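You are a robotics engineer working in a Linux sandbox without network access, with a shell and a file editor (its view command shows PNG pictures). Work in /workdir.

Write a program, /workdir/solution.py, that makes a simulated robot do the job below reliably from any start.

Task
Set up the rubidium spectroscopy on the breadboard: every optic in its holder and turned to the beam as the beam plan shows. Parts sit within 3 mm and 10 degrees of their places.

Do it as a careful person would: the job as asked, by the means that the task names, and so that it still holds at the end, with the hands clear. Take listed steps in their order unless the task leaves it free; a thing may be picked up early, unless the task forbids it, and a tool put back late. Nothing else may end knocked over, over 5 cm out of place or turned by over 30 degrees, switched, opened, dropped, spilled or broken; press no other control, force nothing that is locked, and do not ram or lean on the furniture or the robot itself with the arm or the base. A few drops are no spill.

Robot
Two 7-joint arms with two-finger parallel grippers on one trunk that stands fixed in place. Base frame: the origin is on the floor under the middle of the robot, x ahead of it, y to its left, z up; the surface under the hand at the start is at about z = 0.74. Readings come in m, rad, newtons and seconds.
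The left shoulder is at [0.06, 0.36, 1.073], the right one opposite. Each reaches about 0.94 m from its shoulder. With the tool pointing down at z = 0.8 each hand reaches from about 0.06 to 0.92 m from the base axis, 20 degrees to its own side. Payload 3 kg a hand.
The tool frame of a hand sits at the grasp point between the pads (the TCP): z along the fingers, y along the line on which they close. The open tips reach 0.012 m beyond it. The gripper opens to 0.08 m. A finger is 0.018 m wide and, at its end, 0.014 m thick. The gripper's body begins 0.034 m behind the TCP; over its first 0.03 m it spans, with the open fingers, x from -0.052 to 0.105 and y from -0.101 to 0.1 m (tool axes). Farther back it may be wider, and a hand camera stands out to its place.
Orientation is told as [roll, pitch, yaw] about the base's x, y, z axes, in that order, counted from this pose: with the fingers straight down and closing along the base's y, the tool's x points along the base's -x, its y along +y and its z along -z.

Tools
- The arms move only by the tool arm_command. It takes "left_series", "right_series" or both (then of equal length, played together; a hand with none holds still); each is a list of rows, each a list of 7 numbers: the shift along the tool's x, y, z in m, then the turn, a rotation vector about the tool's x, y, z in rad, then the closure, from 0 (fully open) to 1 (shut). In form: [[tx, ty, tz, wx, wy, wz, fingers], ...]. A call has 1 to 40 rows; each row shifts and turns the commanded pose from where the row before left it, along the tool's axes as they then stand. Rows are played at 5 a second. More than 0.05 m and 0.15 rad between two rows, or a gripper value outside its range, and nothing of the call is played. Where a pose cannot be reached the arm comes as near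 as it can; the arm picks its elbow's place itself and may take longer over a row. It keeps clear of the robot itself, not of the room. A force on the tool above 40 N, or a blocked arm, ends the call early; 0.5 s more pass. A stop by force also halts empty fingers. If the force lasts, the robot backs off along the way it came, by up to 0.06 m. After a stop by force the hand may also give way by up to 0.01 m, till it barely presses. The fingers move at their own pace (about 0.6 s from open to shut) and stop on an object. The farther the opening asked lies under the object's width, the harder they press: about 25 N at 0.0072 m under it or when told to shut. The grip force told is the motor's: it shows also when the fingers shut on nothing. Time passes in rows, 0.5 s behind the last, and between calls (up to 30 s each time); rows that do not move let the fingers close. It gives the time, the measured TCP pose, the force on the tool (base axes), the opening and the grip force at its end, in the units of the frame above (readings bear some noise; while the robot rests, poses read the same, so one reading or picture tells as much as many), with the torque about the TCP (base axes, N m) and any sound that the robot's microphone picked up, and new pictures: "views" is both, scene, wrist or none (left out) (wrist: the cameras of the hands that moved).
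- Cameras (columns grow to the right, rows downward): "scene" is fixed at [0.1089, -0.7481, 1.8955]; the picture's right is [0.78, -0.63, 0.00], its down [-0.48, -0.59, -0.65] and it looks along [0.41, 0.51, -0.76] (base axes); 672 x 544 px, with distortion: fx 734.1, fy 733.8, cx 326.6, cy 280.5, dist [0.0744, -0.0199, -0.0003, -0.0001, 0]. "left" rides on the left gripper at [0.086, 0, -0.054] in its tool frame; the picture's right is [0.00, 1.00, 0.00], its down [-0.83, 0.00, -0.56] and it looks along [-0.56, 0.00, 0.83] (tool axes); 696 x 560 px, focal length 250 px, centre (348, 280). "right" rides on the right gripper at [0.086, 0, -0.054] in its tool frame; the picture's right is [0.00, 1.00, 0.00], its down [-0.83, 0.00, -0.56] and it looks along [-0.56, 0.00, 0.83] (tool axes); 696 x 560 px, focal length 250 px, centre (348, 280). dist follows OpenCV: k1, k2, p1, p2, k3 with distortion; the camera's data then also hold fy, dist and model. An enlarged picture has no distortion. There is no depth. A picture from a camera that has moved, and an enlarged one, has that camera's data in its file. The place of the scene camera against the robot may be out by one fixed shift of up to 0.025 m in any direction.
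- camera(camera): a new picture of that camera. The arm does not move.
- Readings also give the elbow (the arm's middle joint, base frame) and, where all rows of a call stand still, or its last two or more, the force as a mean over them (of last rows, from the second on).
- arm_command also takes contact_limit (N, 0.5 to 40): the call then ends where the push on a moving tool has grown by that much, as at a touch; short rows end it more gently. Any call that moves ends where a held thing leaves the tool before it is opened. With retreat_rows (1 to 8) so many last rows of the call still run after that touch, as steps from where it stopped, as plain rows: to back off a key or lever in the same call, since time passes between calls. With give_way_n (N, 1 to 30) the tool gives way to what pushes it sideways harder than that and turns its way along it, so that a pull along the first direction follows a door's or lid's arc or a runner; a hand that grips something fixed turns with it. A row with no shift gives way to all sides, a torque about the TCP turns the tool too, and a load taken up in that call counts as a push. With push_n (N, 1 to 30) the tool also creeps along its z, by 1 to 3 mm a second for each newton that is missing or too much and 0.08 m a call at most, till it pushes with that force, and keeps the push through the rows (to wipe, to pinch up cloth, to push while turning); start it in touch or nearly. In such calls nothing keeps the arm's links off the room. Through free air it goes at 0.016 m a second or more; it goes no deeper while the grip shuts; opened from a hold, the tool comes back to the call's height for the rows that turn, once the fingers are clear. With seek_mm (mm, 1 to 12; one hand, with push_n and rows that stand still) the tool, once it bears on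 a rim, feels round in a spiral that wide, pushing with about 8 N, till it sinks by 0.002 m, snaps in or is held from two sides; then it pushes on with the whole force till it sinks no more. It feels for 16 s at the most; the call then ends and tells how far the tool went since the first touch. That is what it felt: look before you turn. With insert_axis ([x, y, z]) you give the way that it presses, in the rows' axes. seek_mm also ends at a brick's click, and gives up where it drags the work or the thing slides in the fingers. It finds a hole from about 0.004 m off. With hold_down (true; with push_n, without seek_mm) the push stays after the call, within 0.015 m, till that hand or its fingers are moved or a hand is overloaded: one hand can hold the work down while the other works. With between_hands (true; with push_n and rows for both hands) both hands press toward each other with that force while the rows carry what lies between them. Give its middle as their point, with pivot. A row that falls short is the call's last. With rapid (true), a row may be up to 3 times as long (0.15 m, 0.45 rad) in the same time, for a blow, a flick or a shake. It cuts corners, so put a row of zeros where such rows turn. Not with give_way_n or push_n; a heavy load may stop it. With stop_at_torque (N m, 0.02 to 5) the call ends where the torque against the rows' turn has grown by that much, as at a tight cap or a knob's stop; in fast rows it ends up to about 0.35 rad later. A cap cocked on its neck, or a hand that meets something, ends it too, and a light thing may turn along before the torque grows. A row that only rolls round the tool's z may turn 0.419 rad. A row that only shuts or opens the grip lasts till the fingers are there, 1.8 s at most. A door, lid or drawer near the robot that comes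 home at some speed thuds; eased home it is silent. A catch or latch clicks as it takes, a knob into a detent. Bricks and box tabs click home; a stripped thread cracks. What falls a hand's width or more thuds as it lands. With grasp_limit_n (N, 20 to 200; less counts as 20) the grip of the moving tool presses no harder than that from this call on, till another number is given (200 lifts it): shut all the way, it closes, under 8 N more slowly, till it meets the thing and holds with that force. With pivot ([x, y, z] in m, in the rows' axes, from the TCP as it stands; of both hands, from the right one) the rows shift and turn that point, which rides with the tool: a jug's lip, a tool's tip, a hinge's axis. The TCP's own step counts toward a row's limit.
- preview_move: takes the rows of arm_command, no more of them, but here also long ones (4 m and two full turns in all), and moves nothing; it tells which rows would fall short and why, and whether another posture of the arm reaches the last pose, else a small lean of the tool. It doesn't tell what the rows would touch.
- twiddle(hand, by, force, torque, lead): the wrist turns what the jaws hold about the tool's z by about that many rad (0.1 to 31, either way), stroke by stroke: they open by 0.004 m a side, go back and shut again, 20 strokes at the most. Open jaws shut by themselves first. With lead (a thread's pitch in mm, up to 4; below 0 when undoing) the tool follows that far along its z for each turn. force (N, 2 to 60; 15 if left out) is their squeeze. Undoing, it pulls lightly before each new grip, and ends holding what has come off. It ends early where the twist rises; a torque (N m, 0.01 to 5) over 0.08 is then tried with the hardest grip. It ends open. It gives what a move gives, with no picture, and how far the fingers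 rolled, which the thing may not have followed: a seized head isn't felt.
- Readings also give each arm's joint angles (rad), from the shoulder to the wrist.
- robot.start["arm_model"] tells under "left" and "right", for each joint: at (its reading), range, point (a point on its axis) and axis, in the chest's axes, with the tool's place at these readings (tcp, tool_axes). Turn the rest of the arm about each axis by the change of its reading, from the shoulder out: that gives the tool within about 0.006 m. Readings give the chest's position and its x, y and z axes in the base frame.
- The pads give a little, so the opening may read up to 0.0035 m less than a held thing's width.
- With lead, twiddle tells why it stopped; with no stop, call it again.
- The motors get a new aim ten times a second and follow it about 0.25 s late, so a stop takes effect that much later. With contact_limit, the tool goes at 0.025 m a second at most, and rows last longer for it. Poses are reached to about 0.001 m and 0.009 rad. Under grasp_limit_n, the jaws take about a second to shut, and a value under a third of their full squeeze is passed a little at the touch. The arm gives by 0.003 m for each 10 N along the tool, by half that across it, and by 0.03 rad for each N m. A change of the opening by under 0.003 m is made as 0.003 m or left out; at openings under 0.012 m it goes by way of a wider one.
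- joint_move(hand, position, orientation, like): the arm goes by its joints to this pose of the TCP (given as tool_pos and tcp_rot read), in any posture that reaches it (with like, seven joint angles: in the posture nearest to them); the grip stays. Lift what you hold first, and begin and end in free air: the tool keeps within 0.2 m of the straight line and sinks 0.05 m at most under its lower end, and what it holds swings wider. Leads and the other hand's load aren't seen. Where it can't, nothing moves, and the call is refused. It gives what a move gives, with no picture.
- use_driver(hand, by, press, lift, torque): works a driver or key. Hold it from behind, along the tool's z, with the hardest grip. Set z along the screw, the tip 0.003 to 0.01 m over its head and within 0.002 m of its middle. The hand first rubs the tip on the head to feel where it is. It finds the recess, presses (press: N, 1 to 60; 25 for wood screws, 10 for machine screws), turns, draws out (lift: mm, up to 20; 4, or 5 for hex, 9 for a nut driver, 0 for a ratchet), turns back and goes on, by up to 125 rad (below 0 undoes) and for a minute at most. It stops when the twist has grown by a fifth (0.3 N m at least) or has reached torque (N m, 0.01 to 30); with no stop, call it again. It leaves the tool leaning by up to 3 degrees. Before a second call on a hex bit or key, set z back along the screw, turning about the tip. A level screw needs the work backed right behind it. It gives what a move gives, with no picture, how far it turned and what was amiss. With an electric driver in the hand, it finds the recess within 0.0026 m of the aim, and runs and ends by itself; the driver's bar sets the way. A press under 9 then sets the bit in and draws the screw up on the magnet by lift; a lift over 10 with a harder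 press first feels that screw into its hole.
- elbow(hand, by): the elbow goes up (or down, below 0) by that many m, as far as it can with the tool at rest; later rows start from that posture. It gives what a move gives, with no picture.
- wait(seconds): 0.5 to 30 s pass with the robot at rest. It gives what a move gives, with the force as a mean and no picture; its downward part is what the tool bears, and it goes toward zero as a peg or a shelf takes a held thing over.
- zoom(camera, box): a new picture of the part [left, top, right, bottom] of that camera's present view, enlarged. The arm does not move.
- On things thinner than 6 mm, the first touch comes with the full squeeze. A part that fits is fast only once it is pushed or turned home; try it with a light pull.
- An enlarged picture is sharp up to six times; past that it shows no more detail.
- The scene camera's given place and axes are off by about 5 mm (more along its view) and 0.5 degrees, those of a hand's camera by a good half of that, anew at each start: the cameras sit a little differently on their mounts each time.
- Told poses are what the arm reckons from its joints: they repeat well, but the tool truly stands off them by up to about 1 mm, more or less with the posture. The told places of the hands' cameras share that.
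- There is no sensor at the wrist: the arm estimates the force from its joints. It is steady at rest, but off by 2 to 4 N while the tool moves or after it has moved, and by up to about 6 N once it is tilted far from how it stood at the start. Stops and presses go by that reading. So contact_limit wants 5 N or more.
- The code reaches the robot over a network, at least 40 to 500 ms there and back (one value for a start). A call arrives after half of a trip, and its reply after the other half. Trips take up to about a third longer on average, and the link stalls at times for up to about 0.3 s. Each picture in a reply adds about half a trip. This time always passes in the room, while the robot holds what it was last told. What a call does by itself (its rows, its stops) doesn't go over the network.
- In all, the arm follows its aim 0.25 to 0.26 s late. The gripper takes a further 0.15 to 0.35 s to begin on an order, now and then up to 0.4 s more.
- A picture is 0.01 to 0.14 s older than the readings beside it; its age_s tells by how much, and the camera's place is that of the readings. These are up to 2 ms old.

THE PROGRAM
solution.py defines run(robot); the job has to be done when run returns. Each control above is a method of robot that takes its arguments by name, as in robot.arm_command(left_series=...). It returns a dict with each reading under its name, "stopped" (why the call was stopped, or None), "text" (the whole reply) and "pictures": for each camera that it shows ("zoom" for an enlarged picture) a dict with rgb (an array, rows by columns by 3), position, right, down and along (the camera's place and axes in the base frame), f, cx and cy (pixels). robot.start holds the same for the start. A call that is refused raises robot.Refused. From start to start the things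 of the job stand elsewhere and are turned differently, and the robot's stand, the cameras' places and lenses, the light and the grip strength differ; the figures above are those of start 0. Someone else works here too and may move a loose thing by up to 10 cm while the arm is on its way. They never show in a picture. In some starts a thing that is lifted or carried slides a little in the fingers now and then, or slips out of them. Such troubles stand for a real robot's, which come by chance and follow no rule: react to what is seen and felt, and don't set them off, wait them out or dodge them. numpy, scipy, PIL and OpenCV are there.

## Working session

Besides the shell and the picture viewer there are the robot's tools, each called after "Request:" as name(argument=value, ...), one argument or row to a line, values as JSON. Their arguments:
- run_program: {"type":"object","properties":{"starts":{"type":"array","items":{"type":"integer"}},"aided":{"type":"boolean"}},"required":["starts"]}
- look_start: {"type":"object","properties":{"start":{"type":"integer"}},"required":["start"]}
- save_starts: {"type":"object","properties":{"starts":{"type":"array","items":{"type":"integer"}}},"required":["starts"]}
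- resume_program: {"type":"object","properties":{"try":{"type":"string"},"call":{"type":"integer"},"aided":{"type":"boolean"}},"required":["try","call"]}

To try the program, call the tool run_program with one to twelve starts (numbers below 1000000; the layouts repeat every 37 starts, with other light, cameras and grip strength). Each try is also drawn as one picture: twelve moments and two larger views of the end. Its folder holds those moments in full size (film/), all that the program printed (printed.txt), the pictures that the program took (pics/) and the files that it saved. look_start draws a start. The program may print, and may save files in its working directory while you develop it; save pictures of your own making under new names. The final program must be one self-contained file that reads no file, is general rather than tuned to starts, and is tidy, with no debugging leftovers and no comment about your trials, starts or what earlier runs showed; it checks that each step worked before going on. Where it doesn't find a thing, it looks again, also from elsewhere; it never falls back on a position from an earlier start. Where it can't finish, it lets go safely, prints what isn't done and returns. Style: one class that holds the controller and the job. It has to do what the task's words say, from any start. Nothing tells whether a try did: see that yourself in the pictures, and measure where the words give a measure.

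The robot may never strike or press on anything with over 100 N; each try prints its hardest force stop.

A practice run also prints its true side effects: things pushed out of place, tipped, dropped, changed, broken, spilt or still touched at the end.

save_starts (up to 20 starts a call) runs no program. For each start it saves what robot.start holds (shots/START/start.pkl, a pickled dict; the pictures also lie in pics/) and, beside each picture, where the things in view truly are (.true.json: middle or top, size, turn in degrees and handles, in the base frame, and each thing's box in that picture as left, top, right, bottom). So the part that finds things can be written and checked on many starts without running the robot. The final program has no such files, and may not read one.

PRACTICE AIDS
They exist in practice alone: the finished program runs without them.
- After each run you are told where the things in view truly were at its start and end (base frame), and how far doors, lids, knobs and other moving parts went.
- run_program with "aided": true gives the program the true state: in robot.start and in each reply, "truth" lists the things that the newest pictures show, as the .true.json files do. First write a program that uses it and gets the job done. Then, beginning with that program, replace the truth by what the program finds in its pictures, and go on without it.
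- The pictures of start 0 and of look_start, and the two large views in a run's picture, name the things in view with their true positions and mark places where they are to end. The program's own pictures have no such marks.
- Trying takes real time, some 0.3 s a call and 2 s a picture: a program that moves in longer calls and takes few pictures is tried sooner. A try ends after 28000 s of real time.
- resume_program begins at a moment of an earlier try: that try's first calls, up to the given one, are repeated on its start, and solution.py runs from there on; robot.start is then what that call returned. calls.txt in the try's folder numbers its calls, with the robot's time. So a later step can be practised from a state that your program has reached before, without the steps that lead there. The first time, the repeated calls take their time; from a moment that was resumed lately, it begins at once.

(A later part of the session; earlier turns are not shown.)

```bash
cd /workdir && cat src/g_steps.py
```

```text
    # ------------------------------------------------------------ taking

    def creep(self, arm, *poses):
        """Moves slowly and stops at a touch."""
        return self.follow(arm, poses, contact_limit=8)

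    def still_as_known(self, views, point, *but):
        """Are the things round a point where they were? If not, they are found again."""
        places = self.surprises(views, point, *but)
        if places:
            self.look_again(places[:2])
        return not places

    def remeasure(self, move, views):
        """Fits the optic in close views and gives the move adjusted to that, or None."""
        part = move.part
        if not self.refit(part, views) or self.doubted(part, self.clues(part, views[-1:])):
            self.look_again([carry(part.pose, part.body.centre)])
            return None
        if move.target.seat and self.is_placed(part, move.target.seat):
            return None
        for ways, more in (([move.way], 0.7), (None, 1.5)):
            option = self.best_move(part, [move.target], self.resting(part), move.cost + more, arms=[move.arm],
                                    ways=ways)
            if option:
                return option
        return None

    def inspect(self, move):
        """Looks at an optic from the side and from right over it; gives the move, with the hand over it, or None."""
        arm, part = move.arm, move.part
        self.get_ready(arm)
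        centre, grasp = carry(part.pose, part.body.centre), part.pose @ move.hold
        eyes, views = [place(self.lifted(arm, grasp) @ CAMERA)], []
        for _ in range(1 if part.pose[2, 2] > 0.99 else 2):
            views.append(self.look_at(arm, centre, eyes, grasp))
            eyes.append(place(views[-1].pose))
        move = self.still_as_known(views, centre, part) and self.remeasure(move, views)
        for _ in range(3):
            if not move:
                break
            grasp, goal = part.pose @ move.hold, move.target.pose @ move.hold
            if not self.in_reach(arm, [grasp, goal]):
                beyond = move.target if self.in_reach(arm, [grasp]) else part
                self.refused.append((arm.side, beyond.pose @ move.way.pose))
                break
            if not self.come_over(arm, grasp):
                self.refused.append((arm.side, part.pose @ move.way.pose))
                self.untangle(arm)
                break
            self.set_gap(arm, move.gap)
            tips = carry(grasp, np.array(list(product((-0.01, 0.01), (-0.055, 0.055), [0.012]))))
            clearance = carry(part.pose, part.body.corners)[:, 2].max() + 0.012 - tips[:, 2].min()
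            if not self.creep(arm, frame(Z * min(clearance, arm.aim[2, 3] - grasp[2, 3])) @ grasp):
                self.mishap(move)
                break
            views.append(self.picture(arm))
            move = self.still_as_known(views[-1:], centre, part) and self.remeasure(move, views)
            if move and length(turn_of(axes_of(part.pose @ move.hold) @ axes_of(grasp).T)) < 0.2:
                return move
        return None

    def mishap(self, move):
        """After a bump or an empty grip: looks again, and all over the bench if this grasp has failed before."""
        self.look_again([carry(move.part.pose, move.part.body.centre)],
                        self.among(self.failed, move.arm, move.part.pose @ move.way.pose))

    def take(self, planned):
        """Inspects and grips an optic; gives the move as made, or None. A grasp that fails twice is given up."""
        grasp = planned.part.pose @ planned.way.pose
        move = self.inspect(planned)
        if move and self.grip(move):
            return move
        (self.refused if self.among(self.failed, planned.arm, grasp) else self.failed).append((planned.arm.side, grasp))
        return None

    def grip(self, move):
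        """Goes down round the optic and shuts the fingers; tells whether they hold it."""
        arm, grasp = move.arm, move.part.pose @ move.hold
        self.vouched = []
        if abs(self.gap(arm) - move.gap) > 0.002:
            self.set_gap(arm, move.gap)
        self.creep(arm, frame(Z * (arm.aim[2, 3] - grasp[2, 3])) @ grasp, grasp)
        off = place(inverse(self.tool(arm)) @ grasp)
        if length(off) < 0.003:
            self.set_gap(arm, 0)
            if -0.004 < self.gap(arm) - move.way.width < 0.004:
                arm.load, arm.hold = move.part, frame(off * (1, 0, 1)) @ inverse(move.hold)
                return True
            self.set_gap(arm, max(move.gap, self.gap(arm) + 0.008))
        self.mishap(move)
        return False

    def drag(self, move):
        """Presses the fingertips lightly on an optic and draws it along."""
        arm, centre = move.arm, carry(move.part.pose, move.part.body.centre)
        self.get_ready(arm)
        if not (self.in_reach(arm, [move.tool]) and self.come_over(arm, move.tool)):
            self.refused.append((arm.side, move.tool))
            self.untangle(arm)
        elif self.still_as_known([self.picture(arm)], centre):
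            self.set_gap(arm, 0)
            if not self.creep(arm, frame(-Z * 0.008) @ move.tool) and arm.aim[2, 3] - move.tool[2, 3] < 0.005:
                pressed = frame(-Z * 0.002) @ arm.aim
                self.follow(arm, [pressed, frame(move.shift) @ pressed], contact_limit=16)
            self.free_hand(arm)
            self.vouched = []
            self.look_again([centre + move.shift / 2])

    # ------------------------------------------------------------ putting

    def holding(self, arm):
        """Is the load still between the fingers? If it was felt to leave, they first get time to shut."""
        if 'left the tool' in str(self.readings['stopped']):
            self.set_gap(arm, 0)
        return self.gap(arm) > 0.004

    def load_guesses(self, arm, pose, tool):
        """Poses to which the load may have slid, swung or rolled in the fingers."""
        axes, kind = axes_of(tool), arm.load.kind
        guesses = [nudged(pose, np.r_[axes @ (x, 0, z), axes[:, 1] * swung], place(tool))
                   for x, z, swung in product((-0.005, 0, 0.005), (0, 0.005, 0.01), (-0.2, 0, 0.2))]
        guesses += [frame(-Z * sunk) @ pose for sunk in (0.015, 0.02, 0.025)]
        if kind in ROUND_HEADS:
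            guesses += list(rolled(kind, pose, [-15, -10, -5, 5, 10, 15]))
        if kind == 'cell' and self.gap(arm) > 0.06:
            guesses += list(pose @ frame(axes=about(Z, [-30, -20, -10, -5, 5, 10, 20, 30])))
        return guesses

    def measure_load(self, arm, view, seat=None):
        """Fits the optic in the fingers anew; tells how well the fit is borne out."""
        kind, body, pose, axes = arm.load.kind, arm.load.body, view.tool @ arm.hold, axes_of(view.tool)
        view = Record(**{**vars(view), 'open': view.past_hand.copy()})
        if seat and seat.kind != 'cell':
            paint(view.open, view, seat.pose, seat.form.solids, 0)
        fits = [refine(body, pose, [view], (0.002, 0.0005, 0.001, 0.02, 0.06, 0.03), axes=axes)]
        for guess in self.load_guesses(arm, fits[0][0], view.tool):
            fitted, support = refine(body, guess, [view], (0.004, 0.0005, 0.004, 0.02, 0.2, 0.03), axes=axes)
            slid = carry(fitted @ inverse(pose), place(view.tool)) - place(view.tool)
            unlikely = length(np.maximum(slid, (-np.inf, -np.inf, 0)))
            fits.append((fitted, support - (0.06 if seat else 0.03) - 20 * unlikely))
        fitted, support = max(fits, key=lambda fit: fit[1])
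        eye = carry(inverse(pose), place(view.pose))
        post_hidden = (np.abs(eye[:2]) < eye[2] * np.array([0.39, 0.21])).all()
        if kind in ROUND_HEADS and post_hidden:
            up = pose[:3, 2] @ axes_of(fitted)
            fitted = rolled(kind, fitted, np.degrees(np.arctan2(up[0], up[2])))
        arm.hold = inverse(view.tool) @ fitted
        return support

    def seat_view(self, arm, seat):
        """An enlarged picture of the load and its seat."""
        rim = carry(seat.pose, seat.form.corners[seat.form.corners[:, 2] > -0.02])
        return self.close_up(arm, np.r_[rim, carry(arm.aim @ arm.hold, arm.load.body.corners)])

    def sight_seat(self, arm, target):
        """The target's pose as a picture of the load over its seat shows it."""
        seat, view = target.seat, self.seat_view(arm, target.seat)
        self.measure_load(arm, view)
        slack = 0.0015 if seat.kind else 0.003
        fitted, support = refine(seat.form, seat.pose, [view], (slack, slack, 0.0002, 0.001, 0.001, 0.01))
        return fitted @ inverse(seat.pose) @ target.pose if support > 0.3 else target.pose

    def push_home(self, arm, goal, rim):
        """Goes slowly past a seat's rim, feeling for the bore if a post stops there; tells if it met the bottom."""
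        arm.aim = self.tool(arm)
        past = self.creep(arm, frame(Z * (arm.aim[2, 3] - goal[2, 3])) @ goal, frame(Z * (rim + 0.004)) @ goal) \
            and self.follow(arm, [frame(Z * (rim - 0.0105)) @ goal], 0.0015, contact_limit=10)
        if not past and self.holding(arm) and arm.load.kind != 'cell' and abs(arm.aim[2, 3] - goal[2, 3] - rim) < 0.007:
            self.follow(arm, [arm.aim] * 2, push_n=10, seek_mm=4, insert_axis=[float(v) for v in -arm.aim[2, :3]])
            arm.aim = self.tool(arm)
        left = arm.aim[2, 3] - goal[2, 3]
        if not self.holding(arm) or left > rim - 0.004:
            return False
        return not self.follow(arm, [frame(-Z * (left + 0.008)) @ arm.aim], 0.002, contact_limit=8)

    def lower(self, arm, target):
        """Lowers the load into a seat or onto a top; tells whether it got all the way."""
        goal, seat = target.pose @ inverse(arm.hold), target.seat
        if seat is None:
            self.creep(arm, self.skimmed(arm, goal), frame(-Z * MM) @ goal)
            return self.holding(arm) and self.tool(arm)[2, 3] - goal[2, 3] < 0.004
        rim = seat.form.corners[:, 2].max() - arm.load.body.corners[:, 2].min()
        hover = frame(Z * (rim + 0.01))
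        if not self.creep(arm, self.skimmed(arm, goal), hover @ goal):
            return False
        slide = 0.0
        for _ in range(4 if seat.kind == 'cell' else 3):
            sighted = self.sight_seat(arm, target) @ frame(X * slide)
            goal = sighted @ inverse(arm.hold)
            bears = self.push_home(arm, goal, rim)
            if not self.holding(arm):
                break
            self.measure_load(arm, self.seat_view(arm, seat), seat)
            pose = self.tool(arm) @ arm.hold
            off = place(pose) - place(sighted)
            play = 0.003 if seat.kind == 'cell' else 0.007
            if bears and abs(off[2]) < play and length(off) < play + 0.003 and self.is_level(arm.load.kind, pose):
                return True
            if seat.kind == 'cell':
                slide -= 0.0012 * np.sign(pose[2, 0])
            self.follow(arm, [frame(Z * (place(hover @ goal) - place(arm.aim))) @ arm.aim], 0.006)
        return False

    def release(self, move):
        """Opens the fingers, backs them out from under any overhang, rises and looks at what was put down."""
        arm, part = move.arm, move.part
        arm.load, part.pose, self.vouched = None, unrolled(part.kind, move.target.pose), []
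        self.set_gap(arm, move.gap)
        backed = arm.aim @ frame(np.outer(np.arange(0, 0.06, 0.005), -Z))
        steps = hand_clear(relief([*self.fixtures(), *self.parts], -0.0012), backed, move.gap).argmax()
        if steps:
            self.creep(arm, backed[steps])
        self.free_hand(arm)
        meant, there = part.pose, self.refit(part, [self.picture(arm)])
        shift = length(carry(part.pose, part.body.corners) - carry(meant, part.body.corners)).max()
        part.pose = meant
        if not there or shift > 0.004:
            self.look_again([carry(part.pose, part.body.centre)])

    def with_load(self, move, failed):
        """The move as the optic now sits in the fingers: to its target, else to a spare seat or a free patch."""
        arm, part, width = move.arm, move.part, move.way.width
        holds = np.array([inverse(arm.hold)] * 2)
        way = Record(pose=holds[0], width=width, dislike=0, holds=holds, gaps=np.array([move.gap, width + 0.005]),
                     costs=np.array([0.0, 1.0]))
        choices = (lambda: [move.target], lambda: self.spare_targets(part) if len(failed) < 2 else [],
                   lambda: self.floor_targets(part, 20), lambda: self.spare_targets(part))
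        for choice in choices:
            targets = [one for one in choice() if all(length(place(one.pose) - spot) > 0.005 for spot in failed)]
            option = self.best_move(part, targets, self.resting(), LIMITS[-1], arms=[arm], ways=[way])
            if option:
                return option
        return None

    def deliver(self, move):
        """Carries the optic to its target and puts it there; if that fails, somewhere safe."""
        arm, way, failed = move.arm, move.way, []
        for attempt in range(6):
            goal = move.target.pose @ inverse(arm.hold)
            arrived = self.come_over(arm, goal, low=not (attempt or self.missing()))
            bumped = self.readings['stopped']
            if not self.holding(arm) or self.gap(arm) < way.width - 0.007:
                break
            view = self.picture(arm)
            if self.measure_load(arm, view) < 0.2:
                break
            if bumped:
                self.look_again([np.r_[place(arm.aim)[:2], BOARD_TOP]])
            elif not arrived:
                self.refused += [(arm.side, goal), (arm.side, move.target.pose @ way.pose)]
            calm = arrived and self.still_as_known([view], place(goal))
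            target, move = move.target, self.with_load(move, failed)
            if not (move and self.holding(arm)):
                break
            if calm and move.target is target:
                if self.lower(arm, target):
                    self.release(move)
                    return
                if not self.holding(arm):
                    break
                failed.append(place(target.pose))
                self.look_again([place(target.pose)], len(failed) == 2)
        self.let_go(arm)
        self.look_again([np.r_[place(arm.aim)[:2], BOARD_TOP]])

    def let_go(self, arm):
        """Sets down whatever the hand still holds on the nearest free patch, and opens the fingers."""
        if arm.load and self.holding(arm):
            spots = [place(target.pose) for target in self.floor_targets(arm.load, 40)]
            spot = min(spots, default=place(arm.aim),
                       key=lambda spot: length(spot - place(arm.aim)) + length(spot - arm.shoulder))
            self.travel(arm, frame(spot, axes_of(arm.aim)))
            if self.holding(arm):
                self.creep(arm, frame(Z * (TABLE_TOP - arm.aim[2, 3])) @ arm.aim)
        if arm.load:
            self.forget(arm.load)
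            self.set_gap(arm, self.gap(arm) + 0.015)
            arm.load = None
        self.rise(arm)

    # ------------------------------------------------------------ the whole job

    def check_board(self):
        """Measures every optic on the board once more, each from several sides."""
        views = []
        for x, y in ((0.05, 0.15), (0.03, 0.03), (-0.03, -0.14)):
            views += self.look_round(carry(self.board.pose, np.array([x, y, 0.06])))
        self.update(views, place(self.board.pose), 0.25)
        self.look_again([carry(part.pose, part.body.centre) for part in self.parts if part.stuck is part.pose])
        for part in self.parts:
            part.stuck = None

    def build(self):
        self.survey()
        self.look_again([])
        checked = False
        for _ in range(MOST_MOVES):
            move = self.next_move()
            if move is None and checked:
                break
            checked = move is None
            if move is None:
                self.check_board()
            elif move.way is None:
                move.part.moved += 1
                self.drag(move)
            elif move := self.take(move):
                move.part.moved += 1
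                self.deliver(move)

    def run(self):
        try:
            self.build()
        except (self.robot.Refused, RuntimeError) as trouble:
            print('Stopped early:', trouble)
        for arm in self.arms:
            self.let_go(arm)
            self.retire(arm)
        done = [index for index, seat in enumerate(self.holders) if any(self.is_placed(p, seat) for p in self.parts)]
        left = [kind for index, (kind, *_) in enumerate(PLAN) if index not in done]
        print('Not in place: ' + ', '.join(left) if left else 'All optics are in place.')


def run(robot):
    SpectroscopyBuilder(robot).run()
```

```bash
cd /workdir && grep "grip True\|left the tool\|MOVE" runs/021_start41/log.txt | cut -c1-130 | head -100; cat dev/drops.py
```

```text
[30 53s 274r] MOVE cube>socket left c1.9 w34 g49 lean0/0 from(783.8 318.3 753.7) t7
[40 105s 318r]   grip True gap33.8 F24.1
[53 132s 369r] MOVE mirror>socket left c0.1 w38 g53 lean0/0 from(634.2 232.1 753.4) t3
[62 152s 393r]   grip True gap37.8 F24.0
[84 206s 505r] MOVE mirror>socket right c0.2 w38 g53 lean0/0 from(692.1 -102.4 753.2) t5
[94 234s 534r]   grip True gap37.8 F23.8
[107 261s 587r] MOVE lens>socket left c0.0 w38 g52 lean0/0 from(611.6 151.2 752.9) t3
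[117 285s 611r]   grip True gap36.8 F23.8
[131 318s 667r] MOVE collimator>HOME left c0.3 w30 g45 lean0/0 from(645.3 34.9 753.3) t1
[142 342s 691r]   grip True gap29.9 F23.6
[155 366s 734r] MOVE iris>HOME left c0.0 w38 g52 lean0/0 from(611.4 550.5 740.1) t0
[164 384s 751r]   grip True gap36.8 F24.0
[177 408s 788r] MOVE mirror>HOME left c0.1 w38 g53 lean0/0 from(660.4 285.3 753.2) t1
[186 424s 805r]   grip True gap37.8 F24.1
[199 447s 851r] STOPPED arm_command stopped in row 4 (left hand): the held thing left the tool; the commanded pose is now the meas
[217 481s 928r] MOVE mirror>floor left c6.3 w38 g53 lean28/22 from(862.4 379.4 746.4) t26
[229 533s 968r]   grip True gap37.6 F24.6
[245 561s 1005r] MOVE mirror>socket left c3.4 w18 g34 lean31/60 from(593.2 667.0 758.8) t2
[256 588s 1027r]   grip True gap17.8 F23.4
[278 631s 1097r] MOVE mirror>HOME left c0.1 w38 g53 lean0/0 from(646.8 466.1 751.0) t3
[287 653s 1117r]   grip True gap37.8 F23.8
[301 687s 1170r] MOVE dump>HOME left c1.6 w23 g38 lean15/15 from(836.1 72.6 740.0) t0
[310 704s 1186r]   grip True gap20.8 F24.0
[323 731s 1221r] MOVE cube>HOME left c1.7 w34 g42 lean15/15 from(571.1 392.8 751.5) t1
[332 750s 1236r]   grip True gap33.4 F24.4
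[345 775s 1268r] MOVE cell>HOME left c0.2 w25 g40 lean0/0 from(523.1 -98.5 752.6) t0
[354 793s 1284r]   grip True gap23.7 F24.5
[367 816s 1314r] MOVE mirror>HOME left c0.1 w38 g53 lean0/0 from(569.7 465.7 750.9) t1
[376 833s 1328r]   grip True gap37.8 F24.5
[378 838s 1335r] STOPPED arm_command stopped in row 11 (left hand): the held thing left the tool; the commanded pose is now the me
[389 854s 1376r] MOVE mirror>floor left c4.1 w38 g53 lean39/37 from(676.3 541.8 787.1) t20
[401 897s 1407r]   grip True gap37.4 F24.1
[402 900s 1410r] STOPPED arm_command stopped in row 4 (left hand): the held thing left the tool; the commanded pose is now the mea
[413 916s 1435r] MOVE photodiode>socket left c0.1 w32 g47 lean15/15 from(787.8 564.3 740.2) t5
[423 942s 1454r]   grip True gap31.8 F24.5
[445 985s 1517r] MOVE mirror>socket left c3.4 w18 g34 lean29/60 from(665.0 521.1 757.4) t4
[456 1013s 1538r]   grip True gap17.8 F23.7
[479 1066s 1611r] MOVE mirror>HOME left c0.1 w38 g53 lean0/0 from(570.4 465.7 750.9) t3
[488 1092s 1630r]   grip True gap37.8 F24.5
[501 1118s 1660r] MOVE blue waveplate>HOME left c0.0 w38 g52 lean0/0 from(768.7 415.3 751.1) t0
[510 1135s 1674r]   grip True gap36.8 F23.7
[523 1161s 1706r] MOVE yellow waveplate>HOME right c0.0 w38 g52 lean0/0 from(506.2 -323.4 739.7) t0
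[528 1170s 1717r] MOVE yellow waveplate>HOME right c0.1 w38 g52 lean15/15 from(505.4 -323.6 739.7) t1
[539 1197s 1737r]   grip True gap37.0 F24.2
[552 1223s 1772r] MOVE filter>HOME left c1.9 w10 g25 lean15/15 from(858.4 532.6 740.0) t0
[562 1247s 1794r]   grip True gap11.8 F23.6
[575 1275s 1843r] MOVE mirror>HOME right c0.2 w38 g53 lean15/15 from(813.9 -307.8 750.7) t1
[585 1300s 1867r]   grip True gap37.8 F24.8
[599 1344s 1944r] MOVE mirror>HOME left c0.2 w38 g53 lean15/15 from(617.3 -184.3 750.9) t1
[609 1368s 1968r]   grip True gap37.8 F23.9
[611 1373s 1976r] STOPPED arm_command stopped in row 6 (left hand): the held thing left the tool; the commanded pose is now the me
[623 1397s 2047r] MOVE mirror>socket right c0.1 w38 g53 lean0/0 from(686.3 -74.5 758.9) t25
[632 1435s 2078r]   grip True gap37.8 F24.1
[646 1462s 2166r] MOVE mirror>floor right c7.1 w18 g44 lean36/7 from(681.4 -36.0 771.6) t39
[657 1502s 2196r]   grip True gap17.6 F23.6
[673 1531s 2245r] MOVE mirror>socket right c0.2 w38 g53 lean0/0 from(605.5 -256.0 750.7) t6
[682 1551s 2264r]   grip True gap38.1 F24.2
[695 1579s 2313r] MOVE mirror>socket right c3.5 w18 g34 lean32/60 from(563.9 -377.7 756.7) t4
[706 1606s 2337r]   grip True gap18.6 F24.2
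[817 1839s 2719r] MOVE mirror>HOME right c3.6 w18 g34 lean29/60 from(884.0 -446.6 758.6) t3
[828 1864s 2742r]   grip True gap17.8 F24.0
[858 1930s 2847r] STOPPED arm_command stopped in row 8 (right hand): the held thing left the tool; the commanded pose is now the m
[871 1957s 2902r] MOVE mirror>socket right c0.1 w38 g53 lean0/0 from(617.0 -183.7 751.3) t20
[881 1992s 2927r]   grip True gap37.8 F24.1
[894 2019s 2990r] MOVE mirror>floor left c3.1 w38 g53 lean24/0 from(562.6 -135.1 755.4) t22
[906 2060s 3020r]   grip True gap37.8 F24.1
[915 2081s 3040r] MOVE mirror>socket left c1.1 w38 g53 lean30/60 from(538.5 553.4 749.9) t1
[926 2107s 3058r]   grip True gap37.8 F23.5
[928 2113s 3063r] STOPPED arm_command stopped in row 15 (left hand): the held thing left the tool; the commanded pose is now the m
[969 2192s 3211r] MOVE mirror>floor left c4.9 w38 g53 lean31/39 from(768.0 468.3 826.2) t30
[981 2249s 3249r]   grip True gap37.4 F23.5
[983 2254s 3254r] STOPPED arm_command stopped in row 6 (left hand): the held thing left the tool; the commanded pose is now the me
[993 2268s 3299r] MOVE mirror>floor left c4.6 w18 g34 lean31/60 from(814.7 419.5 826.3) t20
[1005 2310s 3330r]   grip True gap17.8 F23.9
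[1021 2344s 3378r] MOVE mirror>socket left c3.4 w18 g34 lean30/60 from(566.7 603.1 758.7) t1
[1032 2367s 3397r]   grip True gap17.8 F24.1
[1046 2400s 3441r] MOVE mirror>HOME right c0.1 w38 g53 lean0/0 from(680.4 -269.3 750.9) t1
[1056 2424s 3459r]   grip True gap37.8 F23.7
[1070 2449s 3492r] MOVE mirror>HOME left c0.1 w38 g53 lean0/0 from(569.9 465.4 751.0) t1
[1080 2472s 3509r]   grip True gap37.8 F23.8
[1082 2478s 3517r] STOPPED arm_command stopped in row 13 (left hand): the held thing left the tool; the commanded pose is now the 
[1093 2492s 3566r] MOVE mirror>floor left c5.9 w13 g28 lean19/39 from(789.8 403.4 778.4) t18
[1105 2540s 3597r]   grip True gap11.8 F24.0
# where dropped things ended
import sys,pickle,re,glob,numpy as np
N={'cell':'cell','mirror':'mirror','lens':'lens','collimator':'collimator','dump':'dump','photodiode':'photodiode','iris':'iris','filter':'filter','cube':'cube','blue':'blue','yellow':'yellow'}
for run in sys.argv[1:]:
    L=open(f'/workdir/runs/{run}/log.txt').read().split('\n'); ev=[]; kind=None; mv=''
    for l in L:
        m=re.search(r'MOVE (\w+)',l)
        if m: kind=m.group(1); mv=l[l.index('MOVE'):][:60]
        if 'grip True' in l: F=l.split()[-1]
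        if 'LET GO' in l: ev.append((int(l[1:].split()[0]),kind,F,mv))
    if not ev: continue
    R=[]
    with open(f'/workdir/runs/{run}/calls.pkl','rb') as f:
        while True:
            try: nm,kw,r=pickle.load(f)
            except EOFError: break
            R.append((nm,kw,{k:v for k,v in r.items() if k!='pictures'} if isinstance(r,dict) else {}))
    for n,kind,F,mv in ev:
        k=max(i for i in range(n+1) if 'left the tool' in str(R[i][2].get('stopped')) or i<n-6 )
        if k<n-6: k=n
        side='left' if 'left_series' in R[k][1] else 'right'
        tool=np.array(R[k][2].get(side+'_tool_pos',[0,0,0]))
        def T(i): 
            for j in range(i,-1,-1):
                if R[j][2].get('truth'): return R[j][2]['truth']
        a,b=T(k-1),T(min(k+8,len(R)-1))
        moved=[]
        for t in b:
            o=[u for u in a if u['name']==t['name']]
            if o and min(np.linalg.norm(np.array(u['centre'])-t['centre']) for u in o)>0.004: moved.append((t['name'][:10],int(1e3*np.linalg.norm((np.array(t['centre'])-tool)[:2])),round(t['centre'][2],3),t['tilt']))
        print(run,k,mv,F,'tool',(tool*1e3).round(),moved)
```

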